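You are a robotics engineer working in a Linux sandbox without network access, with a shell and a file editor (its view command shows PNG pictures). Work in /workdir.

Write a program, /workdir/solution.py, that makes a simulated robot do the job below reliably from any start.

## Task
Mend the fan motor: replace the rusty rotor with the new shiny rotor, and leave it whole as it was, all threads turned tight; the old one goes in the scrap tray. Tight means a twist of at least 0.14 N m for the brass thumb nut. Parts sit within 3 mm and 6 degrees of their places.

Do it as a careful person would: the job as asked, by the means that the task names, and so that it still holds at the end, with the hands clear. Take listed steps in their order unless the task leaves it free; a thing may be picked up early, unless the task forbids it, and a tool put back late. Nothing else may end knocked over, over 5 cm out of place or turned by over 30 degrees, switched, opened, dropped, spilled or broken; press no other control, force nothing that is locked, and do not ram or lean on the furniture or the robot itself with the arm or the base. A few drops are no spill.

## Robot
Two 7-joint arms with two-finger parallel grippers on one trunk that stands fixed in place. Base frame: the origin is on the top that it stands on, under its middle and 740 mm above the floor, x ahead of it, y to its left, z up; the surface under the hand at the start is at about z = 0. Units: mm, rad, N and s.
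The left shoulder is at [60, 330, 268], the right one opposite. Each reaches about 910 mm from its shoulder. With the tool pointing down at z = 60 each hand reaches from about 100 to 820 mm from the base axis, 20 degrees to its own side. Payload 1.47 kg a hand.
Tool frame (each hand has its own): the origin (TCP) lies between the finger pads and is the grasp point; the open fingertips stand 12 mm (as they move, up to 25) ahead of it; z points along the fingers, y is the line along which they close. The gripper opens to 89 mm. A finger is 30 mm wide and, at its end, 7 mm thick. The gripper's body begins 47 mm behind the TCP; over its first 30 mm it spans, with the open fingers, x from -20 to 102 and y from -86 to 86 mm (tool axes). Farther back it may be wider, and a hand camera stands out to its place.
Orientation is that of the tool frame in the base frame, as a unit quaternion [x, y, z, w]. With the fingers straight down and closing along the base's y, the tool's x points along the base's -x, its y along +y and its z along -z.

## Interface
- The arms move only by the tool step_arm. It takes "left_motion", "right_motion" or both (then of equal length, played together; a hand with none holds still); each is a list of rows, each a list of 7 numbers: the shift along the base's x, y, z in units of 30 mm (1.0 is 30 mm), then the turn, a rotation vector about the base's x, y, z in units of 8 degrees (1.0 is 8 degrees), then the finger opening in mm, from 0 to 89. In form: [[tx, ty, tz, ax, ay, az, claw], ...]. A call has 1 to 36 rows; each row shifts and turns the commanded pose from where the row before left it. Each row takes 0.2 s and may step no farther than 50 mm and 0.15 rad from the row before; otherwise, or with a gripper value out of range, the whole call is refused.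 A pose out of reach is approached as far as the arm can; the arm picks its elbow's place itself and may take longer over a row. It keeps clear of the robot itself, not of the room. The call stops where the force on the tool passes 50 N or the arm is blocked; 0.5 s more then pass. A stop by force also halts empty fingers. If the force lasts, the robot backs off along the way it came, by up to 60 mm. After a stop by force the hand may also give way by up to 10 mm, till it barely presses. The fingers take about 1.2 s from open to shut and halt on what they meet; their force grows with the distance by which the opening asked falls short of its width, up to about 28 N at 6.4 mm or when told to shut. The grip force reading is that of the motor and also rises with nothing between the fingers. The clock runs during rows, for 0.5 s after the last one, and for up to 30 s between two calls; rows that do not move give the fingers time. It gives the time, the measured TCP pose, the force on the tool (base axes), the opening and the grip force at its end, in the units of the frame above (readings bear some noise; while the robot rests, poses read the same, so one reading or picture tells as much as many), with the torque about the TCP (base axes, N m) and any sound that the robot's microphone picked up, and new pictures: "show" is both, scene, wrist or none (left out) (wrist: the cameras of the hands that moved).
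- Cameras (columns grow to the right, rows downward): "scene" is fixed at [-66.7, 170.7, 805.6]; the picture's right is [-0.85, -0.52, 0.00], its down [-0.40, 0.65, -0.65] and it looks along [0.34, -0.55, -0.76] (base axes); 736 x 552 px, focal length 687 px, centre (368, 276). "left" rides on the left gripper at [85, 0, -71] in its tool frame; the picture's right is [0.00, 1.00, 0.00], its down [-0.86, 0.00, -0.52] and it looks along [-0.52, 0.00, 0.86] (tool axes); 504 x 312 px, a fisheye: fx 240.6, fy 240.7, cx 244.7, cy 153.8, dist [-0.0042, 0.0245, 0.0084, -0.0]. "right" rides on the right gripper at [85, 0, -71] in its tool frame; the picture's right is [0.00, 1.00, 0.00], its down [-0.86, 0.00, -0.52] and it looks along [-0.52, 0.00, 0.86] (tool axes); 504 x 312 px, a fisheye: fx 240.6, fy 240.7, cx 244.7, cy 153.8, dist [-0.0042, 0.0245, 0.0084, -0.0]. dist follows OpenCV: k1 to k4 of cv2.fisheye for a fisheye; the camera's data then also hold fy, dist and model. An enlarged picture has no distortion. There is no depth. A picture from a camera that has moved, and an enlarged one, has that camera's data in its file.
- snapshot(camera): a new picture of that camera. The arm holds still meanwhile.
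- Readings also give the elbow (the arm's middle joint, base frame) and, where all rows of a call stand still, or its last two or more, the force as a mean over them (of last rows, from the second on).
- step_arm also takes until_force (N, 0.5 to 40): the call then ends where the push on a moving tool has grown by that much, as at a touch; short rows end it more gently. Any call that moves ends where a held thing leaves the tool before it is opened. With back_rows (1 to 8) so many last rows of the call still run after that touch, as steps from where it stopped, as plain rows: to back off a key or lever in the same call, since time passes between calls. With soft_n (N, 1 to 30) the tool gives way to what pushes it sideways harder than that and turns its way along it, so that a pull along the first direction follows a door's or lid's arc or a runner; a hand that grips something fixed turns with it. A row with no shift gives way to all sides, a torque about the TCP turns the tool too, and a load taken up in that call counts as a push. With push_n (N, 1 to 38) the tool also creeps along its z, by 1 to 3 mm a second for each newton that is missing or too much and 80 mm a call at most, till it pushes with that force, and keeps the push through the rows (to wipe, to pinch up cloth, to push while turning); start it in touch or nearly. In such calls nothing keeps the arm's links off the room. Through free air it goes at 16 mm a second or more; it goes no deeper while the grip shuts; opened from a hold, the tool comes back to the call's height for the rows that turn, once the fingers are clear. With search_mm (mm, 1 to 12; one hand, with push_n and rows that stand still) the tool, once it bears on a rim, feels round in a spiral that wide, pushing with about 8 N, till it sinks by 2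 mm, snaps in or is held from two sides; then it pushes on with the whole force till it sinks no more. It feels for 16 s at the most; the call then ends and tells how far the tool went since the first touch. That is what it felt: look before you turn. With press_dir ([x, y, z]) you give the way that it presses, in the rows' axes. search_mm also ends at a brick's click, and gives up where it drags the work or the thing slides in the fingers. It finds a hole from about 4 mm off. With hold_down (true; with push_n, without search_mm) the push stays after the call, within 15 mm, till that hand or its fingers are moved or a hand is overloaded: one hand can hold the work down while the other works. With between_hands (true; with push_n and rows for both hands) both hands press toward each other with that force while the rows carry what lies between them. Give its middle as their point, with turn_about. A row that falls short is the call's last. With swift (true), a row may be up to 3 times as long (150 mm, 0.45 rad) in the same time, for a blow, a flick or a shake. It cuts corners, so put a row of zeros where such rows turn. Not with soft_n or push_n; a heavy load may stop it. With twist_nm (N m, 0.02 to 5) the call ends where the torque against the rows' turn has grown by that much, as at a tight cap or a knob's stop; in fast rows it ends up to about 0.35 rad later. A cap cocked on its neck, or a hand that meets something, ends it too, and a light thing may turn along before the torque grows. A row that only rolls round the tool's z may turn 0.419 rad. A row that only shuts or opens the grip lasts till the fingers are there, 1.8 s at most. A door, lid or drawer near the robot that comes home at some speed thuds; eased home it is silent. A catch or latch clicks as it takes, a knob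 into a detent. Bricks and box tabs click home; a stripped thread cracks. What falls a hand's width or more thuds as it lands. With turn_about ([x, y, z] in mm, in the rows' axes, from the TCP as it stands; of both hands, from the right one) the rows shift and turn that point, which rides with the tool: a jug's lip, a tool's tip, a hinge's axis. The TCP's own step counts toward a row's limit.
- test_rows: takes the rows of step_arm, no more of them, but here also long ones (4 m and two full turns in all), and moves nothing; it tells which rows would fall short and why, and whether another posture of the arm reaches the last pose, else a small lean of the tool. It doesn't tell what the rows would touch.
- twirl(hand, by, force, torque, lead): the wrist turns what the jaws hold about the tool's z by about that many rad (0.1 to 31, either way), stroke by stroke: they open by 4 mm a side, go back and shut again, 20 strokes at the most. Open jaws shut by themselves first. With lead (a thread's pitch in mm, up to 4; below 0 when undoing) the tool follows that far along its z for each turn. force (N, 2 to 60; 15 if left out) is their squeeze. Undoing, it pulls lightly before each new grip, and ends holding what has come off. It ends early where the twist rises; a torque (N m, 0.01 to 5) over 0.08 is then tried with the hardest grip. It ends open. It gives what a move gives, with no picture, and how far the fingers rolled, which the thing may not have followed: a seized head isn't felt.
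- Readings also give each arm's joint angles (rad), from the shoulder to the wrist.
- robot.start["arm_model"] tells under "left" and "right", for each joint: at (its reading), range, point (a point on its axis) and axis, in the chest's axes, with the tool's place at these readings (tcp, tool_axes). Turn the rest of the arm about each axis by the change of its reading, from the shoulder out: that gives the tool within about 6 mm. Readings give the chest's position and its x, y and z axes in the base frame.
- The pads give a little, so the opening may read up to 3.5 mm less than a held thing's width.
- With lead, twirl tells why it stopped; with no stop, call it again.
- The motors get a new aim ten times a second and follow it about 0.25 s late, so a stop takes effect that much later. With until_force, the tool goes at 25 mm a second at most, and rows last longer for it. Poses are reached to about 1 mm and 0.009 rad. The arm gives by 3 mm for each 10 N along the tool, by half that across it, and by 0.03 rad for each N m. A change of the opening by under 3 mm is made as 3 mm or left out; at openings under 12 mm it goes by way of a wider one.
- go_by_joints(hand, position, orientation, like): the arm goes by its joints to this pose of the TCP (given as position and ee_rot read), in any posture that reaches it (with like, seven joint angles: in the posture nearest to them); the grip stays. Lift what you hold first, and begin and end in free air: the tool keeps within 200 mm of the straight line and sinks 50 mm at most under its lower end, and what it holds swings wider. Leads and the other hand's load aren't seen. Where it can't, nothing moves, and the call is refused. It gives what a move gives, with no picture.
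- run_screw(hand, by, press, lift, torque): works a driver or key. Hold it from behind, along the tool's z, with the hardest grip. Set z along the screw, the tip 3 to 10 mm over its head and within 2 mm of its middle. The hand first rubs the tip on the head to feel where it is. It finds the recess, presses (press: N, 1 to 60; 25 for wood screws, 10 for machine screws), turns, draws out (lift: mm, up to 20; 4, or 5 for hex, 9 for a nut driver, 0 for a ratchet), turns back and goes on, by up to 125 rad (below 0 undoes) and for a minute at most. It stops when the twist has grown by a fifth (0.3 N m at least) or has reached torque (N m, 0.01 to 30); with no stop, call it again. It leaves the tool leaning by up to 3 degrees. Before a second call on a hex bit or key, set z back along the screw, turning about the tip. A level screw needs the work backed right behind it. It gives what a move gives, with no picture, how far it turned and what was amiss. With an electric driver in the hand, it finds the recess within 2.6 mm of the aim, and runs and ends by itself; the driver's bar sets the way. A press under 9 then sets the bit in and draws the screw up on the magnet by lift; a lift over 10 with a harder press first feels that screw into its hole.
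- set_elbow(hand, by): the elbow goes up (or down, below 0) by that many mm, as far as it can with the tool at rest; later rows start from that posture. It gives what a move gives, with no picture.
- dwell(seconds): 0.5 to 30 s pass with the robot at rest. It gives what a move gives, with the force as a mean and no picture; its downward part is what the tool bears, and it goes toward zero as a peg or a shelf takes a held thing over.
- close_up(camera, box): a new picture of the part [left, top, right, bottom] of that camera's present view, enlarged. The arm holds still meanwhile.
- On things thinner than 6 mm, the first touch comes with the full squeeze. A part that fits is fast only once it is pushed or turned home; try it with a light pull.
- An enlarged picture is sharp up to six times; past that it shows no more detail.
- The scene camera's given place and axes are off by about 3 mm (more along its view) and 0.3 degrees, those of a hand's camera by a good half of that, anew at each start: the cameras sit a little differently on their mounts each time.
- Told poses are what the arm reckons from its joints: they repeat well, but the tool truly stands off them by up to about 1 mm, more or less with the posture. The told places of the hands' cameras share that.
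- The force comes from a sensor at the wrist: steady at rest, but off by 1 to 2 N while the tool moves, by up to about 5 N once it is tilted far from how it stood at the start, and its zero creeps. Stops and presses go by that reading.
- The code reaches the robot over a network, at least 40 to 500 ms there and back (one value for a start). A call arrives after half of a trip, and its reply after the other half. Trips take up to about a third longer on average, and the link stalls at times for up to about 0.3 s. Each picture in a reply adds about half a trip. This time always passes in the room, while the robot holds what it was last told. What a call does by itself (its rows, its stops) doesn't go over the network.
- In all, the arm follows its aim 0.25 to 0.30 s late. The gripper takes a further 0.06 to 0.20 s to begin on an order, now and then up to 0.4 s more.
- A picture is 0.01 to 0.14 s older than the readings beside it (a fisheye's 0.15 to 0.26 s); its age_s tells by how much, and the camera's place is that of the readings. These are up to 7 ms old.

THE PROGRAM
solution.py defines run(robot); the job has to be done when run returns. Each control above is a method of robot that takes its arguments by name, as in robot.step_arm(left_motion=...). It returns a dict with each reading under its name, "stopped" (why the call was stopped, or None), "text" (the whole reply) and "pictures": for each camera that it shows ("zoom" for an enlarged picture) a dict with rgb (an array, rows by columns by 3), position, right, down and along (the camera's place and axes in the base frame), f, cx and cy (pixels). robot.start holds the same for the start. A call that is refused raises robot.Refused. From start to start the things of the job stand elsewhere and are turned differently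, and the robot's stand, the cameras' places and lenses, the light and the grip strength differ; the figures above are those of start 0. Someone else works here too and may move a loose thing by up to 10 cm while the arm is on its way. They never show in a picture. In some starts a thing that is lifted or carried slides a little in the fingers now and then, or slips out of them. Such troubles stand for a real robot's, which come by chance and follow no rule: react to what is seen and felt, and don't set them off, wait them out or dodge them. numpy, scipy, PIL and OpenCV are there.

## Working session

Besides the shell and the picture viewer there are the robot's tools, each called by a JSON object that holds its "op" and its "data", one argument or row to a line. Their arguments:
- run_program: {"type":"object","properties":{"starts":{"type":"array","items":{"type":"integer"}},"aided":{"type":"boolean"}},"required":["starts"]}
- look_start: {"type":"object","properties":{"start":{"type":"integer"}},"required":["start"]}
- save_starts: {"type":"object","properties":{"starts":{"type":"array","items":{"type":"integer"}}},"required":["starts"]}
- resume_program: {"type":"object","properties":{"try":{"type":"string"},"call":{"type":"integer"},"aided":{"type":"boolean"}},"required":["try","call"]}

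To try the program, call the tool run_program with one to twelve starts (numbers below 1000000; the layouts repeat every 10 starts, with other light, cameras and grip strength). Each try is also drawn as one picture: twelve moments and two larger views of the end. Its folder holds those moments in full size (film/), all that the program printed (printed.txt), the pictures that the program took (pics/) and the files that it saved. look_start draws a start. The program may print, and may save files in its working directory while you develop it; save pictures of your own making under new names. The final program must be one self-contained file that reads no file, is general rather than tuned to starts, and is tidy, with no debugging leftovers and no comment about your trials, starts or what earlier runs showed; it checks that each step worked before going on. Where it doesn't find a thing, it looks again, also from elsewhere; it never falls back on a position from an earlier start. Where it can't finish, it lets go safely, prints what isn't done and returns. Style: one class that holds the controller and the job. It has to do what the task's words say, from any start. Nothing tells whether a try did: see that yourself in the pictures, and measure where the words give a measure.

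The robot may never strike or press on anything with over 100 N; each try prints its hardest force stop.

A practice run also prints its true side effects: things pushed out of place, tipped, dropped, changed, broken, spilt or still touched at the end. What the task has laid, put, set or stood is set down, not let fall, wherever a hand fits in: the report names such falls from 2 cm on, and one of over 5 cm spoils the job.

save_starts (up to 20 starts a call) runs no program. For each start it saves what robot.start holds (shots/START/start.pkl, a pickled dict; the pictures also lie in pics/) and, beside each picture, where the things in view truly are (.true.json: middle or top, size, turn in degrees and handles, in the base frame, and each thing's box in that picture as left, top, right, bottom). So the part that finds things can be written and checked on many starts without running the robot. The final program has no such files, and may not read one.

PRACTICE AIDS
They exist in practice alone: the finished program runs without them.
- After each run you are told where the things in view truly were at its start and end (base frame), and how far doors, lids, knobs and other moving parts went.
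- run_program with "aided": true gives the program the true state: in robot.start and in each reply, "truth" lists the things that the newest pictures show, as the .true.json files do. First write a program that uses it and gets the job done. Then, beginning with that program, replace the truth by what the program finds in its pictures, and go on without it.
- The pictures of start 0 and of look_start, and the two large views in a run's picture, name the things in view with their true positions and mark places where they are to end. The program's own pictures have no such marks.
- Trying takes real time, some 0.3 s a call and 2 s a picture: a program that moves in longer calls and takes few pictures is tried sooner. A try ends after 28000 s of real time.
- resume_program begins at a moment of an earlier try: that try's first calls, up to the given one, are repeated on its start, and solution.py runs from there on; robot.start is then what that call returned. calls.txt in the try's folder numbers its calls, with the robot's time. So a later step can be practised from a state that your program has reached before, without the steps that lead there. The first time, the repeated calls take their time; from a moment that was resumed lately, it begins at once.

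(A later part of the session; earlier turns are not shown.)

```bash
cd /workdir && sed -n 1,520p src/main.py
```

```text
"""Mends the fan motor: swaps the rusty rotor for the shiny one and closes the motor again.

One hand does the work and finds every part with its own camera, by fitting edge models.
Lengths are in mm, headings in degrees; a part's frame has its origin under its middle.
"""
from functools import cache
from types import SimpleNamespace

import cv2
import numpy as np
from scipy.optimize import least_squares
from scipy.spatial import KDTree
from scipy.spatial.transform import Rotation

UP = np.array([0.0, 0.0, 1.0])


def turn(rotvec):
    return Rotation.from_rotvec(rotvec).as_matrix()


def rotvec_of(rot):
    return Rotation.from_matrix(rot).as_rotvec()


def yawed(degrees):
    return turn(UP * np.radians(degrees))


def yaw_of(rot):
    return np.degrees(np.arctan2(rot[1, 0], rot[0, 0]))


def wrap(degrees, period=360):
    return (degrees + period / 2) % period - period / 2


def pointing_down(heading, lean=0):
    """The tool's orientation with its fingers down and its camera toward the heading; a lean raises the camera."""
    return yawed(heading) @ turn([0, -np.radians(lean), 0]) @ np.diag([1.0, -1.0, -1.0])


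def at_height(place, z):
    return np.array([place[0], place[1], z], float)


def apart(a, b):
    return np.linalg.norm(np.asarray(a)[..., :2] - np.asarray(b)[..., :2], axis=-1)


def outside(pose, half, places):
    """How far places lie outside a level rectangle; below 0 inside it."""
    return (np.abs(((places - pose[0]) @ pose[1])[..., :2]) - half).max(-1)


# ---------------------------------------------------------------------------------------------
# Edge models

def ring(radius, z, colour, wall=0.0, count=32, at=(0, 0)):
    """Edge points of a circle: x, y, z, outward normal, height of the wall below it, contrast."""
    angles = (np.arange(count) + 0.5) * 2 * np.pi / count
    return np.array([[at[0] + radius * c, at[1] + radius * s, z, c, s, wall, *colour]
                     for c, s in zip(np.cos(angles), np.sin(angles))])


def box(length, width, z, colour, wall=0.0, count=(12, 9), at=(0, 0), yaw=0):
    """Edge points of a rectangle, in the form that ring gives."""
    along, across = ((np.arange(n) + 1) / (n + 1) - 0.5 for n in count)
    sides = [[t * length, sign * width / 2, 0, sign] for sign in (-1, 1) for t in along]
    sides += [[sign * length / 2, t * width, sign, 0] for sign in (-1, 1) for t in across]
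    rot = yawed(yaw)[:2, :2]
    return np.array([[*rot @ np.add(side[:2], at), z, *rot @ side[2:], wall, *colour] for side in sides])


def shifted(shape, offset):
    return shape + np.r_[offset, np.zeros(6)]


def outline(part, tilt, yaw, line_of_sight):
    """Edge points of a round part at rest with its top tilted toward the yaw; the origin is under its thickest disc."""
    rot, middle = yawed(yaw) @ turn([0, np.radians(tilt), 0]), np.mean(part.discs[0][2:])

    def circle(radius, z):
        return ring(radius, z - middle, DARK)[:, :3] @ rot.T

    def rim(solids, colour, count):
        mask = np.zeros((1000, 1000), np.uint8)
        for points in solids:
            cast = points[:, :2] - points[:, 2:] * line_of_sight[:2] / line_of_sight[2]
            cv2.fillConvexPoly(mask, cv2.convexHull(np.int32(4 * cast + 500.5)), 1)
        line = (cv2.findContours(mask, cv2.RETR_EXTERNAL, cv2.CHAIN_APPROX_NONE)[0][0][:, 0] - 500) / 4
        normals = (np.roll(line, -4, 0) - np.roll(line, 4, 0))[:, ::-1] * [-1, 1]
        return [[*line[k], height, *normals[k] / np.linalg.norm(normals[k]), 0, *colour]
                for k in np.arange(count) * len(line) // count]

    body = [np.vstack([circle(radius, foot), circle(radius, top)]) for _, radius, foot, top in part.discs]
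    height, end_on = -np.vstack(body)[:, 2].min(), rot[:, 2] @ line_of_sight / np.linalg.norm(line_of_sight)
    shape = rim(body, part.colour, 48)
    if part.bore and abs(end_on) > 0.3:
        shape += rim([circle(part.bore, part.height * (end_on < 0))], DARK, 14)
    return np.array(shape)


# Contrasts: weights on the relative red, green and blue inside an edge against outside it.
DARK, PALE, WOOD = (-0.33, -0.33, -0.33), (-1, 0, 1.3), (1.5, -0.5, -1.5)
BLUE, BRASS, RED = (-1, 0, 1), (0, 1, -1), (1, -1, 0)
WHITE, RUST, STEEL = (-0.8, 0, 2.8), (0, 2, -2.6), (-3, 0, 3)

STUD_OFFSET, STUD_TOP, SHAFT_TOP = 48, 125, 165
NUT_SEAT, COVER_SEAT, SPACER_SEAT, ROTOR_SEAT = 115, 90, 95, 40
PLATE_TOP, REST_TOP, SOCKET_SEAT, TRAY_FLOOR, TRAY_RIM = 10.5, 10, 12, 4, 32
PLATE_HALF, REST_HALF, TRAY_HALF, SOCKET_OFFSET = (80, 60), 100, (90, 65), 55

PLATE = box(159.4, 119.2, PLATE_TOP, BLUE, wall=10)
REST = box(2 * REST_HALF, 2 * REST_HALF, REST_TOP, WOOD, wall=10, count=(9, 9))
SOCKET = ring(4.5, 30, DARK, count=12)
TRAY = box(180, 130, 30, RED, count=(8, 6))
NUT = np.vstack([ring(10.75, 14.5, BRASS, wall=9), ring(2.8, 14.5, DARK, count=10)])
SLOTS = np.vstack([box(13.9, 5.9, 25.2, DARK, count=(3, 1), at=(24, 0), yaw=yaw) for yaw in range(30, 360, 60)])
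EARS = np.vstack([ring(radius, 25, colour, count=10, at=(x, 0))
                  for x in (-STUD_OFFSET, STUD_OFFSET) for radius, colour in ((7.5, PALE), (3.4, DARK))])
COVER = np.vstack([SLOTS, EARS, ring(7.3, 42.3, BRASS, count=12)])
SPACER = np.vstack([ring(7.9, 16, PALE, wall=16, count=24), ring(4.7, 16, DARK, count=12)])
ROTOR = ring(21.8, 51.5, PALE, count=40)
RUSTY_ROTOR = ring(21.8, 51.5, RUST, count=40)
LYING_ROTOR = box(32, 42, 26, BRASS, count=(5, 6))
MOTOR = np.vstack([PLATE, shifted(SLOTS, (0, 0, COVER_SEAT)),
                   *(shifted(NUT, (x, 0, NUT_SEAT)) for x in (-STUD_OFFSET, STUD_OFFSET))])


# ---------------------------------------------------------------------------------------------
# Vision. A view is a picture with its camera; its mount is the measured error of the camera's
# told place and axes.

def make_view(picture, mount):
    return SimpleNamespace(cam=picture, mount=mount, rgb=picture['rgb'].astype(np.float32) + 12,
                           eye=np.array(picture['position'], float),
                           axes=np.array([picture[key] for key in ('right', 'down', 'along')], float))


def project(view, points, mount=None):
    cam, mount = view.cam, view.mount if mount is None else mount
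    local = ((points - view.eye) @ view.axes.T - mount[:3]) @ turn(mount[3:])
    if cam.get('model') == 'fisheye':
        off = np.maximum(np.hypot(local[..., 0], local[..., 1]), 1e-6)
        angle = np.arctan2(off, local[..., 2])
        scale = angle * np.polyval([*cam['dist'][::-1], 1], angle ** 2) / off
    else:
        scale = 1 / np.maximum(local[..., 2], 1e-6)
    return local[..., :2] * (scale * cam['f'])[..., None] + [cam['cx'], cam['cy']]


def colours(view, points):
    """The colours at a two-dimensional array of points, NaN outside the picture."""
    pixels = (project(view, points) - 0.5).astype(np.float32)
    return cv2.remap(view.rgb, pixels, None, cv2.INTER_LINEAR, borderValue=(np.nan,) * 3)


def level_grid(centre, half, step):
    axes = [c + step * np.arange(-h, h + 1) for c, h in zip(centre, half)]
    return np.stack(np.broadcast_arrays(axes[0][:, None], axes[1], centre[2]), -1)


def search(view, shape, centre, reach, step, yaws=(0,), ruled_out=None):
    """Finds the best match of an upright shape at the centre's height: place, turn and score."""
    pad = int(np.hypot(shape[:, 0], shape[:, 1]).max() / step) + 4
    half = (np.broadcast_to(reach, 2) / step).astype(int)
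    grid, layers = level_grid(centre, half + pad, step), {}

    def window(array, offset):
        i, j = np.round(offset / step).astype(int) + pad
        return array[i:i + 2 * half[0] + 1, j:j + 2 * half[1] + 1]

    def contrast(point, normal, z, colour):
        key = (z, *colour)
        if key not in layers:
            layers[key] = np.log(colours(view, grid + z * UP)) @ colour.astype(np.float32)
        return window(layers[key], point - 1.3 * step * normal) - window(layers[key], point + 1.3 * step * normal)

    places, scores = window(grid, np.zeros(2)), []
    for yaw in yaws:
        rot, total = yawed(yaw)[:2, :2], 0
        for edge in shape:
            point, normal = rot @ edge[:2], rot @ edge[3:5]
            value = contrast(point, normal, edge[2], edge[6:])
            if edge[5]:
                facing = places[..., :2] @ normal < (view.eye[:2] - point) @ normal
                value = np.where(facing, contrast(point, normal, edge[2] - edge[5], edge[6:]), value)
            total = total + np.nan_to_num(np.clip(value / 0.3, -0.5, 1))
        scores.append(total / len(shape))
    scores = np.array(scores)
    if ruled_out:
        scores[:, ruled_out(places)] = -1
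    k, i, j = np.unravel_index(np.argmax(scores), scores.shape)
    return places[i, j].copy(), yawed(yaws[k]), float(scores[k, i, j])


def best_of(matches):
    return max(matches, key=lambda match: match[2])


def edges(view, shape, place, rot, mount, reach):
    """Seeks each of a shape's edges within reach along its normal.

    Gives the model points that found one, the pixels found, the vectors that turn a pixel error
    into millimetres across the edge, and the share of the model that lies in the picture.
    """
    view = SimpleNamespace(**{**vars(view), 'mount': mount})
    points, normals = shape[:, :3].copy(), np.c_[shape[:, 3:5], np.zeros(len(shape))]
    facing = np.sum(((view.eye - place) @ rot - points) * normals, 1) > 0
    points[:, 2] -= facing * shape[:, 5]
    world, outward = place + points @ rot.T, normals @ rot.T
    sideways, pixel = np.cross(rot[:, 2], outward), project(view, world)
    stretch = np.stack([project(view, world + way) - pixel for way in (outward, sideways)], -1)
    gauge = np.linalg.pinv(stretch)[:, 0]
    step = np.median(np.linalg.norm(gauge, axis=1)) / 2
    shifts = np.arange(-int(reach / step) - 8, int(reach / step) + 9) * step
    line = world[:, None] + shifts[:, None] * outward[:, None]
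    profile = sum(colours(view, line + k * step * sideways[:, None]) for k in (-3, 0, 3))
    seen = np.isfinite(profile).all((1, 2))
    profile, shifts, each = np.nan_to_num(profile, nan=1), shifts[5:-5], np.arange(len(shape))
    inner, outer = (sum(profile[:, k:k + len(shifts)] for k in ks) for ks in (range(5), range(6, 11)))
    value = np.sum(2 * (inner - outer) / (inner + outer) * shape[:, None, 6:], -1)
    peak = (value >= np.roll(value, 1, 1)) & (value > np.roll(value, -1, 1))
    best = np.argmax((peak * np.tanh(value / 0.4) / (1 + (shifts / reach) ** 2))[:, 3:-3], 1) + 3
    good = seen & peak[each, best] & (value[each, best] > 0.1)
    near = best[:, None] + np.arange(-3, 4)
    jump = (inner - outer)[each[:, None], near]
    weight = np.sum(jump * jump[:, 3:4], -1)
    weight = np.maximum(weight - 0.75 * weight.max(1, keepdims=True), 1e-9)
    shift = np.sum(weight * shifts[near], 1) / weight.sum(1)
    return points[good], project(view, world + shift[:, None] * outward)[good], gauge[good], seen.mean()


def fit(views, shape, place, rot, slack, reach, mount_slack=(0,) * 6):
    """Fits a shape's pose to its edges in the views.

    slack is how far the pose may be off, in mm and rad along the shape's own axes; mount_slack is
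    the same for the camera. Gives the pose, the mount and the share of the edges that agree.
    """
    spread = np.r_[slack, mount_slack]
    free = spread > 0

    def unpack(values):
        change = np.zeros(len(spread))
        change[free] = values * spread[free]
        return place + rot @ change[:3], rot @ turn(change[3:6]), views[0].mount + change[6:]

    def errors(values):
        now_place, now_rot, mount = unpack(values)
        return np.concatenate([np.sum((project(view, now_place + points @ now_rot.T, mount) - pixels) * gauge, 1)
                               for view, (points, pixels, gauge, _) in zip(views, found)])

    values = np.zeros(free.sum())
    distance = np.linalg.norm(place + rot @ shape[:, :3].mean(0) - views[0].eye)
    grain = max(0.15, 0.5 * distance / views[0].cam['f'])
    for width in (reach, reach / 2, reach / 4, 0):
        width = max(width, 4 * grain)
        found = [edges(view, shape, *unpack(values), width) for view in views]
        for _ in range(4):
            error = errors(values)
            slope = np.array([errors(values + 1e-3 * unit) - error for unit in np.eye(len(values))]) / 1e-3
            weighted = slope / (1 + (4 * error / width) ** 2) / grain ** 2
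            values -= np.linalg.solve(weighted @ slope.T + np.eye(len(values)), weighted @ error + values)
    seen = max(sum(f[3] for f in found), 0.6 * len(views)) * len(shape)
    return (*unpack(values), np.sum(np.abs(errors(values)) < 3 * grain) / seen)


def clutter(views, centre, reach):
    """Points of the table around the centre that have the colour of wood in none of the views."""
    step, bare = 6, False
    grid = level_grid(at_height(centre, 0), np.array(reach) // step, step)
    for view in views:
        red, green, blue = cv2.GaussianBlur(np.log(colours(view, grid)), (3, 3), 0.6).transpose(2, 0, 1)
        warmth, redness, light = (c - np.nanpercentile(c, 60) for c in (red - blue, red - green, red))
        wood = (warmth > -0.15) & (warmth < 0.8) & (redness < 0.45) & (light > -0.7)
        bare = bare | cv2.erode(wood.astype(np.uint8), np.ones((3, 3), np.uint8))
    return grid[bare == 0]


# ---------------------------------------------------------------------------------------------
# The job

def make_part(name, shape, colour, discs, bore, tilts, grip, width, opening, entry):
    """A part's measures and state.

    discs (x, radius, foot, top) make up its body, the thickest first; tilts are those at which it can
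    come to rest. grip is the TCP's height over its foot, entry the height over its seat at which it is
    clear of the motor. spot is the place kept free for it; a stray part may lie in any of its tilts.
    """
    return SimpleNamespace(
        name=name, shape=shape, colour=colour, discs=discs, bore=bore, tilts=tilts,
        grip=grip, width=width, opening=opening, entry=entry,
        radius=max(abs(disc[0]) + disc[1] for disc in discs), height=max(disc[3] for disc in discs),
        place=None, rot=np.eye(3), tilt=0, seat=None, spot=None, in_motor=True, handled=False, stray=False)


@cache
def hand_points(opening):
    """Points on the outside of the hand, in the tool's frame."""
    plates = [(-15, 15, opening / 2 + 10, z) for z in (25, 10, -5)]
    plates += [(-20, 20, opening / 2 + 45, z) for z in (-18, -32, -47, -62)]
    plates += [(0, 102, 35, z) for z in (-47, -65, -85)] + [(-60, 60, 70, z) for z in range(-77, -300, -36)]
    return np.array([[x, y, z] for back, front, side, z in plates
                     for x in np.linspace(back, front, int((front - back) / 12) + 2)
                     for y in np.linspace(-side, side, int(side / 6) + 2)])


class FanMotorJob:
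    TRAVEL_HEIGHT = 280
    FINGERS = 25.4                  # from the TCP to the tips of nearly shut fingers
    LOOK_HEIGHT = SHAFT_TOP + 32    # the fingertips just clear the shaft
    ROLL_ROW = 23.5                 # degrees in a row that only rolls
    PITCH = 1.0                     # of the studs' thread
    PRELOAD = 1.0                   # mm by which the hand leads a nut that it turns
    TIGHT = 0.14                    # N m

    def __init__(self, robot):
        self.robot, self.reply = robot, robot.start
        self.troubles = RuntimeError, InterruptedError, robot.Refused
        self.hand = self.aim = self.zero = self.held = self.hold = None
        self.claw, self.steady, self.mount = 89, True, np.zeros(6)
        self.motor = self.rest = self.tray = self.sockets = self.clutter = None
        nut, rotor = [(0, 10.75, 5, 14.5), (0, 6, 0, 5)], [(0, 22, 27, 51), (0, 19, 23, 55), (0, 4, 0, 125)]
        cover = [(0, 38, 0, 25), (0, 12, 25, 42), (-STUD_OFFSET, 8, 20, 25), (STUD_OFFSET, 8, 20, 25)]
        self.nuts = [make_part(f'{which} nut', NUT, BRASS, nut, 2.8, (0, 48, 90, 180), 28, 21.6, 32, 10)
                     for which in ('first', 'second')]
        self.cover = make_part('cover', COVER, PALE, cover, 0, (), 55, 23.5, 40, 56)
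        self.spacer = make_part('spacer', SPACER, WHITE, [(0, 8, 0, 16)], 4.7, (0, 90), 31.4, 15.4, 28, 70)
        self.old_rotor = make_part('rusty rotor', RUSTY_ROTOR, RUST, rotor, 0, (90,), 115, 7.8, 26, 56)
        self.new_rotor = make_part('shiny rotor', ROTOR, PALE, rotor, 0, (90,), 115, 7.8, 26, 56)
        self.rotors = [self.new_rotor, self.old_rotor]
        self.parts = [*self.nuts, self.cover, self.spacer, *self.rotors]

    # ---- readings

    def use(self, hand):
        self.hand = hand
        self.aim = self.pose()

    def reading(self, name):
        return np.array(self.reply[f'{self.hand}_{name}'], float)

    def pose(self):
        return self.reading('position'), Rotation.from_quat(self.reading('ee_rot')).as_matrix()

    def shoulder(self, hand=None):
        return at_height(self.robot.start['arm_model'][hand or self.hand]['point'][0], 0)

    def outward(self, place):
        """The heading from the shoulder to the place: with it the wrist is in the middle of its range."""
        way = place - self.shoulder()
        return np.degrees(np.arctan2(way[1], way[0]))

    def twist(self):
        """How far the hand is rolled from the middle of the wrist's range."""
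        return wrap(yaw_of(self.aim[1]) - self.outward(self.aim[0]))

    def tare(self):
        self.zero = np.r_[self.reading('contact_force'), self.reading('ft_torque')]

    def load(self):
        """Force and torque on the hand since it was last tared."""
        return np.r_[self.reading('contact_force'), self.reading('ft_torque')] - self.zero

    def gripping(self, part):
        return abs(self.reading('opening') - part.width) < 2.5

    def note(self, reply, aim=None):
        """Takes in the reply to a move; aim is the commanded pose, where it is not the measured one."""
        self.reply, self.steady = reply, False
        self.aim = aim or self.pose()
        if self.held and not self.gripping(self.held):
            raise InterruptedError(f'the {self.held.name} slipped out of the fingers')

    # ---- motion

    def row(self, shift=(0, 0, 0), rotvec=(0, 0, 0)):
        return [*map(float, np.divide(shift, 30)), *map(float, np.degrees(rotvec) / 8), self.claw]

    def claw_row(self, opening):
        self.claw = opening
        return self.row()

    def roll_rows(self, degrees):
        count = int(abs(degrees) / self.ROLL_ROW) + 1
        return [self.row(rotvec=UP * np.radians(degrees) / count)] * count

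    def play(self, rows, **guards):
        """Runs rows on the working hand; tells whether they were stopped."""
        for first in range(0, len(rows), 36):
            batch, (place, rot) = rows[first:first + 36], self.aim
            for row in np.array(batch):
                place, rot = place + 30 * row[:3], turn(np.radians(8 * row[3:6])) @ rot
            reply = self.robot.step_arm(**{f'{self.hand}_motion': batch}, **guards)
            diverted = reply['stopped'] or 'out of reach' in reply['text'] or 'push_n' in guards
            self.note(reply, None if diverted else (place, rot))
            if reply['stopped']:
                return True
        return False

    def move(self, place, rot=None, pace=45, **guards):
        """Goes straight to a pose; tells whether it was stopped."""
        shift, rotvec = place - self.aim[0], np.zeros(3) if rot is None else rotvec_of(rot @ self.aim[1].T)
        count = int(max(np.linalg.norm(shift) / pace, np.linalg.norm(rotvec) / 0.14)) + 1
        return self.play([self.row(shift / count, rotvec / count)] * count, **guards)

    def reach(self, place, rot=None, pace=45):
        """Goes to a pose through free air, and makes sure that it is there."""
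        if self.move(place, rot, pace) or np.linalg.norm(self.pose()[0] - place) > 4:
            raise RuntimeError('the hand cannot get to a place')

    def feel_down(self, height, force):
        """Goes down to this height at most; tells whether it touched something."""
        return self.move(at_height(self.aim[0], height), pace=4, until_force=force)

    def rise(self, height):
        if self.aim[0][2] < height - 2:
            self.move(at_height(self.aim[0], height), pace=35)

    def roll_to(self, heading):
        degrees = wrap(heading - self.outward(self.aim[0])) - self.twist()
        if abs(degrees) > 8:
            self.play(self.roll_rows(degrees))

    def in_reach(self, poses):
        """Tells whether the arm can go through these poses from where it is."""
        rows, (here, facing) = [], self.aim
        for place, rot in poses:
            rows.append(self.row(place - here, rotvec_of(rot @ facing.T)))
            here, facing = place, rot
        return 'every row is in reach' in self.robot.test_rows(**{f'{self.hand}_motion': rows})['text']

    def posture(self, place, rot):
        """Joint angles for a pose, with the elbow in the upright plane through shoulder and tool."""
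        model, chest = self.robot.start['arm_model'][self.hand], self.robot.start['chest position']

        def miss(angles):
            spin, shift = np.eye(3), np.array(chest, float)
            for axis, point, told, angle in zip(model['axis'], model['point'], model['at'], angles):
                joint = turn(np.multiply(axis, angle - told))
                spin, shift = spin @ joint, shift + spin @ (point - joint @ point)
            return np.r_[(spin @ model['tcp'] + shift - place) / 100,
                         rotvec_of(spin @ np.transpose(model['tool_axes']) @ rot.T), 0.01 * angles[2]]

        low, high = np.transpose(model['range'])
        outward = self.outward(place)
        guess = [np.radians(outward), -0.3, 0, 2.2, 0, 1.3, np.radians(wrap(outward - yaw_of(rot)))]
        return least_squares(miss, np.clip(guess, low + 0.03, high - 0.03), bounds=(low + 0.02, high - 0.02)).x

    def swing(self, place):
        """Goes to a place by the joints, and ends with the camera outward."""
        rot = pointing_down(self.outward(place))
        try:
            self.note(self.robot.go_by_joints(
                hand=self.hand, position=place.tolist(), orientation=Rotation.from_matrix(rot).as_quat().tolist(),
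                like=self.posture(place, rot).tolist()))
        except self.robot.Refused:
            self.roll_to(self.outward(self.aim[0]))
            self.move(place, rot, pace=30)
        if np.linalg.norm(self.pose()[0] - place) > 10:
            raise RuntimeError('the arm cannot get to a place')

    def travel(self, place, height=TRAVEL_HEIGHT):
        """Goes high over a place. A swing past the motor leads over it, not out over what stands behind."""
        self.rise(min(height, self.TRAVEL_HEIGHT))
        if height <= self.TRAVEL_HEIGHT:
            motor, ends = self.motor[0], np.array([self.aim[0], place])
            sides = [wrap(self.outward(end) - self.outward(motor)) > 0 for end in ends]
            if sides[0] != sides[1] and apart(ends, motor).min() > 120:
                self.swing(at_height(motor, height))
        self.swing(at_height(place, height))

    def park(self, hand, aside=0):
        """Puts a hand high up before its shoulder; an elbow that stands far out is drawn in first."""
        self.use(hand)
        if abs(self.reading('elbow')[1]) > abs(self.shoulder()[1]) + 70:
            self.note(self.robot.set_elbow(hand=hand, by=120))
        self.travel(self.shoulder() + [300, aside, 0], 420)

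    # ---- looking

    def come_to_rest(self):
        """Pictures are older than the readings, so they are true only once the arm has stood a while."""
        if not self.steady:
            self.note(self.robot.dwell(seconds=0.5), self.aim)
            self.steady = True

    def snapshot(self):
        self.come_to_rest()
        return make_view(self.robot.snapshot(camera=self.hand)['pictures'][self.hand], self.mount)

    def look(self, point, size):
        """An enlarged picture of a region of this size about the point."""
        self.come_to_rest()
        start, (here, facing) = self.robot.start, self.pose()
        start_rot = Rotation.from_quat(start[f'{self.hand}_ee_rot']).as_matrix()
        point = start[f'{self.hand}_position'] + start_rot @ facing.T @ (point - here)
        view = make_view(start['pictures'][self.hand], self.mount)
        limit = np.array(view.rgb.shape[1::-1])
        half = np.clip(size / 2 * view.cam['f'] / np.linalg.norm(point - view.eye), 42, limit[1] / 2)
        middle = np.clip(project(view, point), half, limit - half)
        corners = [int(round(c)) for c in (*(middle - half), *(middle + half))]
        return make_view(self.robot.close_up(camera=self.hand, box=corners)['pictures']['zoom'], self.mount)

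    def find_flat(self, view, shape, centre, reach, period, least):
        """The pose of a large thing on the table, or None."""
        place, rot, score = search(view, shape, at_height(centre, 0), reach, 4, np.arange(0, period, 4))
        return fit([view], shape, place, rot, (8, 8, 0, 0, 0, 0.1), 8)[:2] if score > least else None

    def follow(self, name, shape, pose, size, period, least):
        """Goes over a large thing and measures its pose anew, wherever nearby it has got to."""
        place, rot = pose
        for aside in ((0, 0, 0), (0, 0, 0), (40, 60, 0), (0, 0, 0), (40, -60, 0), (0, 0, 0)):
            self.travel(place + aside)
            if not any(aside):
                found = fit([self.look(place, size)], shape, place, rot, (4, 4, 0, 0, 0, 0.05), 6)
                if found[3] > least and apart(found[0], place) < 8:
                    return found[:2]
            found = self.find_flat(self.snapshot(), shape, place, 150, period, 0.55)
```

```bash
cd /workdir && sed -n 520,900p src/main.py
```

```text
            found = self.find_flat(self.snapshot(), shape, place, 150, period, 0.55)
            if found:
                place, rot = found[0], yawed(yaw_of(rot) + wrap(yaw_of(found[1]) - yaw_of(rot), period))
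        raise RuntimeError(f'the {name} is not to be seen')

    def visit_motor(self):
        self.motor = self.follow('motor', PLATE, self.motor, 210, 180, 0.55)

    def visit_rest(self):
        before, self.rest = self.rest, self.follow('parts rest', REST, self.rest, 300, 90, 0.55)
        for part in self.loose_parts():
            if outside(before, REST_HALF, part.place) < 0:
                part.place = self.rest[0] + self.rest[1] @ before[1].T @ (part.place - before[0])

    def visit_tray(self):
        self.tray = self.follow('scrap tray', TRAY, self.tray, 260, 180, 0.45)

    def seat_of(self, part):
        """Where the part belongs in the motor as it now stands."""
        return self.motor[0] + self.motor[1] @ part.seat[0], self.motor[1] @ part.seat[1]

    def remember_seat(self, part):
        if not part.handled:
            part.seat = self.motor[1].T @ (part.place - self.motor[0]), self.motor[1].T @ part.rot

    def survey(self):
        """Finds motor, rest and tray from both hands, and gives the job to the hand nearer the motor."""
        views = {}
        for hand in ('left', 'right'):
            self.park(hand)
        for hand in ('left', 'right'):
            self.use(hand)
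            views[hand] = self.snapshot()
        place = best_of(search(view, PLATE, np.array([240.0, 0, 0]), (160, 600), 4, np.arange(0, 180, 4))
                        for view in views.values())[0]
        working, idle = sorted(views, key=lambda hand: apart(self.shoulder(hand), place))
        self.use(working)
        view = views[working]
        for aside in (0, 100, 200, None):
            middle = at_height((240, place[1]), 0)
            self.motor = self.motor or self.find_flat(view, PLATE, middle, (160, 450), 180, 0.55)
            self.rest = self.rest or self.find_flat(view, REST, middle, (160, 450), 90, 0.7)
            self.tray = self.tray or self.find_flat(view, TRAY, middle, (160, 450), 180, 0.7)
            if self.motor and self.rest and self.tray:
                break
            if aside is None:
                raise RuntimeError('motor, parts rest and tray are not all to be seen')
            self.travel(self.shoulder() * [1, 1 - aside / 330, 0] + [260, 0, 0], 450)
            view = self.snapshot()
        self.clutter = clutter(views.values(), (300, self.motor[0][1]), (320, 760))
        side = np.sign(self.shoulder(idle)[1])
        if side * self.rest[0][1] > 40:
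            self.park(idle, self.rest[0][1])
        self.use(working)

    def calibrate(self):
        """Measures the camera's mount and the motor together, from three headings."""
        for _ in range(3):
            place, rot = self.motor
            self.travel(place, 230)
            views = []
            for twist in (0, -75, 75):
                self.roll_to(self.outward(place) + twist)
                views.append(self.look(at_height(place, 70), 210))
            near = yaw_of(rot) + np.arange(-12, 13, 2)
            guesses = [search(view, MOTOR, place, 25, 1.5, near) for view in views]
            place, rot = np.mean([guess[0] for guess in guesses], 0), guesses[0][1]
            place, rot, mount, share = fit(views, MOTOR, place, rot, (3, 3, 0, 0, 0, 0.05), 4,
                                           (2, 2, 2.5, 0.005, 0.005, 0.005))
            if share > 0.6:
                break
            self.visit_motor()
        else:
            raise RuntimeError('the motor is not recognised')
        self.motor, self.mount = (place, rot), mount
        for nut, x in zip(self.nuts, (STUD_OFFSET, -STUD_OFFSET)):
            nut.seat = np.array([x, 0, NUT_SEAT]), np.eye(3)
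        for part, z in ((self.cover, COVER_SEAT), (self.spacer, SPACER_SEAT)):
            part.seat = z * UP, np.eye(3)

    def study_rest(self):
        """Finds the shiny rotor and the two sockets, which stand in corners of the rest."""
        for twist in (0, 60, -60):
            self.visit_rest()
            place, rot = self.rest
            self.roll_to(self.outward(place) + twist)
            view = self.look(at_height(place, 40), 260)
            corners = [place + rot @ [x, y, 0] for x in (-SOCKET_OFFSET, SOCKET_OFFSET)
                       for y in (-SOCKET_OFFSET, SOCKET_OFFSET)]
            full = best_of(search(view, ROTOR, corner + SOCKET_SEAT * UP, 8, 1.5) for corner in corners)
            empty = best_of(search(view, SOCKET, corner, 6, 1) for corner in corners if apart(corner, full[0]) > 20)
            if full[2] > 0.5:
                self.new_rotor.place, self.new_rotor.in_motor = full[0], False
                self.sockets = [rot.T @ (at_height(found[0], SOCKET_SEAT) - place) for found in (full, empty)]
                return
        raise RuntimeError('the shiny rotor is not to be seen')

    def plan_spots(self):
        """Keeps a spot free for each part that comes off, clear of all else that was seen on the table."""
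        strange = (apart(self.clutter, self.motor[0]) > 120) & (outside(self.tray, TRAY_HALF, self.clutter) > 35)
        self.clutter = self.clutter[strange & (outside(self.rest, REST_HALF, self.clutter) > 15)]
        for part in (self.cover, self.spacer, *self.nuts):
            self.choose_spot(part)

    # ---- room for the parts and the hand

    def loose_parts(self, besides=None):
        return [part for part in self.parts if not (part.in_motor or part is besides or part is self.held)]

    def loose_discs(self, besides):
        """The loose parts as upright cylinders: place, radius, top."""
        return [(part.place + x * part.rot[:, 0], radius, part.place[2] + top) for part in self.loose_parts(besides)
                for x, radius, _, top in (part.discs[:1] if part.tilt else part.discs)]

    def rest_discs(self):
        return [(socket, 14, 30) for socket in self.socket_places()]

    def motor_top(self):
        return at_height(self.motor[0], NUT_SEAT if self.cover.in_motor else COVER_SEAT + 1)

    def socket_places(self):
        return [self.rest[0] + self.rest[1] @ socket for socket in self.sockets]

    def floor_at(self, places):
        floors = [((socket, self.rest[1]), 5, SOCKET_SEAT) for socket in self.socket_places()]
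        floors += [(self.rest, REST_HALF, REST_TOP), (self.motor, PLATE_HALF, PLATE_TOP),
                   (self.tray, TRAY_HALF, TRAY_FLOOR)]
        return np.max([top * (outside(pose, half, places) < 0) for pose, half, top in floors], 0)

    def leeway(self, places):
        """How far places on the table lie inside the working hand's reach."""
        own, other = self.shoulder(), self.shoulder() * [1, -1, 1]
        return np.min([apart(places, own) - 215, 690 - apart(places, own), apart(places, other) - 245,
                       apart(places, (0, 0)) - 115, places[..., 0] - 70], 0)

    def obstacles(self, part):
        """What stands around, other than the part, as upright cylinders: x, y, radius, top."""
        (motor, rot), tray = self.motor, self.tray
        things = [(motor, 40, self.motor_top()[2] - 3), (motor, 8, SHAFT_TOP), ((25, 0), 55, 400)]
        things += [(motor + x * rot[:, 0], 11, NUT_SEAT + 15) for x in (-STUD_OFFSET, STUD_OFFSET)]
        things += [(tray[0] + tray[1] @ point, 5, TRAY_RIM) for point in TRAY[:, :3]]
        things += [(self.shoulder(hand), 70, 400) for hand in ('left', 'right')]
        things += self.rest_discs() + self.loose_discs(part)
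        things += [(other.spot, other.radius, other.spot[2] + other.discs[0][3]) for other in self.parts
                   if other is not part and other.spot is not None and not other.handled]
        return np.array([[place[0], place[1], radius, top] for place, radius, top in things])

    def hand_room(self, part, poses):
        """For each pose of the hand at a part, the least sideways gap to whatever reaches up to the hand."""
        things, strange = self.obstacles(part), KDTree(self.clutter[:, :2])
        for tcp, rot in poses:
            points = tcp + hand_points(part.opening) @ rot.T
            gaps = apart(points[:, None], things) - things[:, 2]
            yield np.min(gaps[points[:, 2:] < things[:, 3] + 3], initial=strange.query(points[:, :2])[0].min())

    def choose_heading(self, part, place, least):
        """The heading at which the hand gets down to the part at this place with most room, or None."""
        tcp, headings = place + part.grip * UP, self.outward(place) + np.array(sorted(range(-135, 136, 15), key=abs))
        rooms = np.minimum([*self.hand_room(part, [(tcp, pointing_down(heading)) for heading in headings])], 15)
        for k in np.argsort(-rooms, kind='stable'):
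            tool = pointing_down(headings[k])
            if rooms[k] > least and self.in_reach([(at_height(tcp, self.TRAVEL_HEIGHT), tool), (tcp, tool)]):
                return headings[k]
        return None

    def free_spots(self, part):
        """Places on the rest or the table that have room all round and are well in reach, best first."""
        grid = level_grid((280, 0, 0), (20, 80), 10).reshape(-1, 3)
        grid = grid[(apart(grid, self.rest[0]) < 330) | (apart(grid, self.tray[0]) < 230)]
        edge, leeway = outside(self.rest, REST_HALF, grid), self.leeway(grid)
        room = np.min([outside(self.motor, PLATE_HALF, grid), outside(self.tray, TRAY_HALF, grid),
                       np.where(edge < 0, 10 - edge + part.radius - part.discs[0][1], edge),
                       KDTree(self.clutter).query(grid)[0] + part.radius - 60,
                       *(apart(grid, thing) - thing[2] for thing in self.obstacles(part))], 0) - part.radius
        shows_well = (edge < 0) & (part.shape is not NUT)
        merit = np.minimum(leeway, 80) + np.minimum(room, 40) + 40 * shows_well - 0.1 * apart(grid, self.rest[0])
        if part.spot is not None:
            merit += 200 * (apart(grid, part.spot) < 5)
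        grid[:, 2] = self.floor_at(grid)
        usable = (leeway > 5) & (room > 20)
        return grid[usable][np.argsort(-merit[usable])]

    def choose_spot(self, part):
        """Settles where the part is to wait, and gives the hand's heading there."""
        for place in self.free_spots(part)[::4]:
            heading = self.choose_heading(part, place, 12)
            if heading is not None:
                part.spot = place
                return heading
        raise RuntimeError(f'there is no room to put the {part.name} down')

    # ---- handling

    def sight(self, part, reach):
        """Measures the part's pose from near by; tells whether it is there."""
        view = self.look(part.place + part.shape[:, 2].mean() * UP, 2 * part.radius + 2 * reach + 20)
        is_cover = part is self.cover
        yaws = yaw_of(part.rot) + (np.arange(-90, 90, 3) if is_cover else np.zeros(1))
        place, rot, score = search(view, part.shape, part.place, reach, 0.8, yaws)
        place, rot, _, share = fit([view], part.shape, place, rot, (2, 2, 0, 0, 0, 0.05 * is_cover), 2)
        if score < 0.45 or share < 0.45:
            return False
        part.place, part.rot = place, rot
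        return True

    def sight_stray(self, part, reach):
        """Seeks the part in each of its tilts; tells whether it is there."""
        size, outward = max(part.height, 2 * part.radius), self.outward(part.place)
        view = self.look(part.place + part.radius * UP, 1.5 * size + 2 * reach + 20)
        ways = [(tilt, outward + twist) for tilt in part.tilts
                for twist in np.arange(0, 360, min(400 / size, 10) if tilt % 180 else 360)]
        place, _, score, tilt, yaw = best_of(
            (*search(view, outline(part, *way, part.place - view.eye), part.place, reach, 0.35 + size / 80), *way)
            for way in ways)
        if score < 0.68:
            return False
        part.place, part.rot, part.tilt, part.stray = place, yawed(yaw), tilt, True
        return True

    def candidates(self, part):
        """Yields the places that may hold a loose part: where it was last, then what a look round shows."""
        def ruled_out(places):
            return np.any([self.leeway(places) < -85, KDTree(self.clutter[:, :2]).query(places[..., :2])[0] < 8,
                           *(apart(places, place) < radius + 4 for place, radius, _ in known)], 0)

        yield part.place
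        self.visit_rest()
        yield part.place
        last, known = at_height(part.place, 5), self.rest_discs() + self.loose_discs(part)
        if part is self.cover:
            shape, step, yaws = COVER, 1.5, range(0, 180, 4)
        elif part in self.rotors:
            shape, step, yaws = outline(part, 90, 0, UP), 2.5, range(0, 360, 4)
        else:
            shape, step, yaws = ring(0.9 * part.radius + 1, part.radius, part.colour), part.radius / 4, (0,)
        around = [last + distance * yawed(yaw)[:, 0] for distance in (130, 260) for yaw in range(0, 360, 60)]
        around = [place for place in around if self.leeway(place) > -75 and apart(self.clutter, place).min() > 40]
        for lookout in (last, self.motor_top(), self.motor[0], self.rest[0], self.tray[0], *around):
            self.travel(lookout)
            view, on_motor = self.look(lookout, 360), lookout[2] > TRAY_RIM
            for _ in range(3):
                place, part.rot, score = search(view, shape, lookout, 36 if on_motor else 130, step, yaws, ruled_out)
                if score < (0.4 if part is self.cover else 0.55):
                    break
                yield place if on_motor else at_height(place, self.floor_at(place))
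                known.append((place, 6, 0))

    def locate(self, part):
        """Brings the hand over a loose part, wherever it has got to."""
        for place in self.candidates(part):
            part.place, part.tilt = place, 0
            self.travel(place)
            if self.sight(part, 12) or part.tilts and self.sight_stray(part, 22):
                return
        raise RuntimeError(f'the {part.name} is not to be seen')

    def close_on(self, part, pose=None):
        """Lowers the open fingers round the part and shuts them; tells whether they hold it."""
        tcp, facing = pose or (part.place + part.grip * UP, pointing_down(yaw_of(self.aim[1])))
        self.reach(at_height(tcp, self.aim[0][2]), facing)
        if self.move(tcp, until_force=4):
            return False
        self.play([self.claw_row(0), self.row()])
        if not self.gripping(part):
            self.play([self.claw_row(part.opening)])
            return False
        here, facing = self.pose()
        self.held, self.hold = part, (facing.T @ (part.place - here) * [1, 0, 1], facing.T @ part.rot)
        part.handled = True
        return True

    def release(self):
        part, self.held = self.held, None
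        here, facing = self.pose()
        part.place, part.rot = here + facing @ self.hold[0], yawed(yaw_of(facing @ self.hold[1]))
        self.play([self.claw_row(part.opening), self.row()])

    def lift(self, distance):
        """Draws the held part straight up, and fails if it sticks."""
        part, height = self.held, self.aim[0][2] + distance
        for _ in range(3):
            if not self.move(at_height(self.aim[0], height), until_force=9):
                return
        self.release()
        raise RuntimeError(f'the {part.name} sticks')

    def feel_shaft(self):
        """How far over its seat the rotor in the motor stands, by a touch with shut fingers; None if there is none."""
        seated, self.claw = at_height(self.seat_of(self.cover)[0], SHAFT_TOP + self.FINGERS), self.new_rotor.opening
        self.reach(seated + 30 * UP)
        self.play([self.claw_row(0)])
        touched, height = self.feel_down(seated[2] - 8, 3), self.aim[0][2] - seated[2]
        self.reach(seated + 30 * UP)
        return height if touched else None

    def take_from_motor(self, part):
        """Draws a part off the motor's axis, if it is there; one that fell back may stand higher than its seat."""
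        raised = 0
        for attempt in range(3):
            self.visit_motor()
            if part.handled and part in self.rotors and (raised := self.feel_shaft()) is None:
                return
            part.place, part.rot = self.seat_of(part)
            part.place[2] += raised
            self.claw = part.opening
            self.reach(at_height(part.place, self.LOOK_HEIGHT + raised))
            if part not in self.rotors and not self.sight(part, 4) and not attempt:
                continue
            self.remember_seat(part)
            if self.close_on(part):
                return self.lift(part.entry + 5)
            if part.handled:
                raised += self.aim[0][2] - part.place[2] - part.grip + 3

    def pick_up(self, part):
        """Takes a part from the rest or the table."""
        for _ in range(10):
            self.locate(part)
            if part.stray:
                (self.stand_rotor_up if part in self.rotors else self.rescue)(part)
                continue
            heading = next((heading for least in (15, 6, 0, -10, -22)
                            if (heading := self.choose_heading(part, part.place, least)) is not None), None)
            if heading is None:
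                part.stray = part.bore > 0
                continue
            self.claw = part.opening
            self.roll_to(heading)
            self.reach(at_height(part.place, self.LOOK_HEIGHT), pointing_down(heading))
            if self.move(part.place + (part.height + 40) * UP, until_force=5):
                continue
            if self.sight(part, 5) and self.close_on(part):
                return self.lift(25)
        raise RuntimeError(f'the {part.name} cannot be picked up')

    def fetch(self, part):
        """Gets the part into the hand, from the motor or from wherever it lies."""
        if part.in_motor:
            (self.unscrew if part.shape is NUT else self.take_from_motor)(part)
            part.in_motor, part.place = False, at_height(part.place, PLATE_TOP)
        if not self.held:
            self.pick_up(part)

    def put_aside(self, part):
        """Sets the held part down: a rotor in a socket, any other on a free spot."""
        for _ in range(3):
            if part in self.rotors or outside(self.rest, REST_HALF, part.spot) < part.radius + 110:
                self.visit_rest()
            if part in self.rotors:
                socket = self.socket_places()[self.rotors.index(part)]
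                if self.insert(part, socket, (-3, 15)):
                    part.place = socket
                    return
                continue
            heading, place = self.choose_spot(part), part.spot
            tcp = place + part.grip * UP
            self.travel(place)
            self.roll_to(heading)
            self.reach(tcp + 45 * UP, pointing_down(heading), pace=35)
            if self.feel_down(tcp[2] - 15, 2.5) and self.pose()[0][2] < tcp[2] + 12:
                self.release()
                part.place[2] = place[2]
                return self.rise(self.TRAVEL_HEIGHT)
            self.clutter = np.vstack([self.clutter, at_height(place, 0)])
        raise RuntimeError(f'the {part.name} cannot be set down')

    def take_off(self, part):
        self.fetch(part)
        self.put_aside(part)

    def sight_in_hand(self):
        """Measures how the held part is turned; gives how far it seems to have slid between the fingers."""
        part, (here, facing) = self.held, self.pose()
        part.place = gripped = here + facing @ self.hold[0]
        part.rot = yawed(yaw_of(facing @ self.hold[1]))
        self.sight(part, 6)
        self.hold = self.hold[0], facing.T @ part.rot
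        return apart(part.place, gripped)

    def square_cover(self, clear):
        """Turns the held cover so that its ears are over the studs, at this height of the hand or above it."""
```

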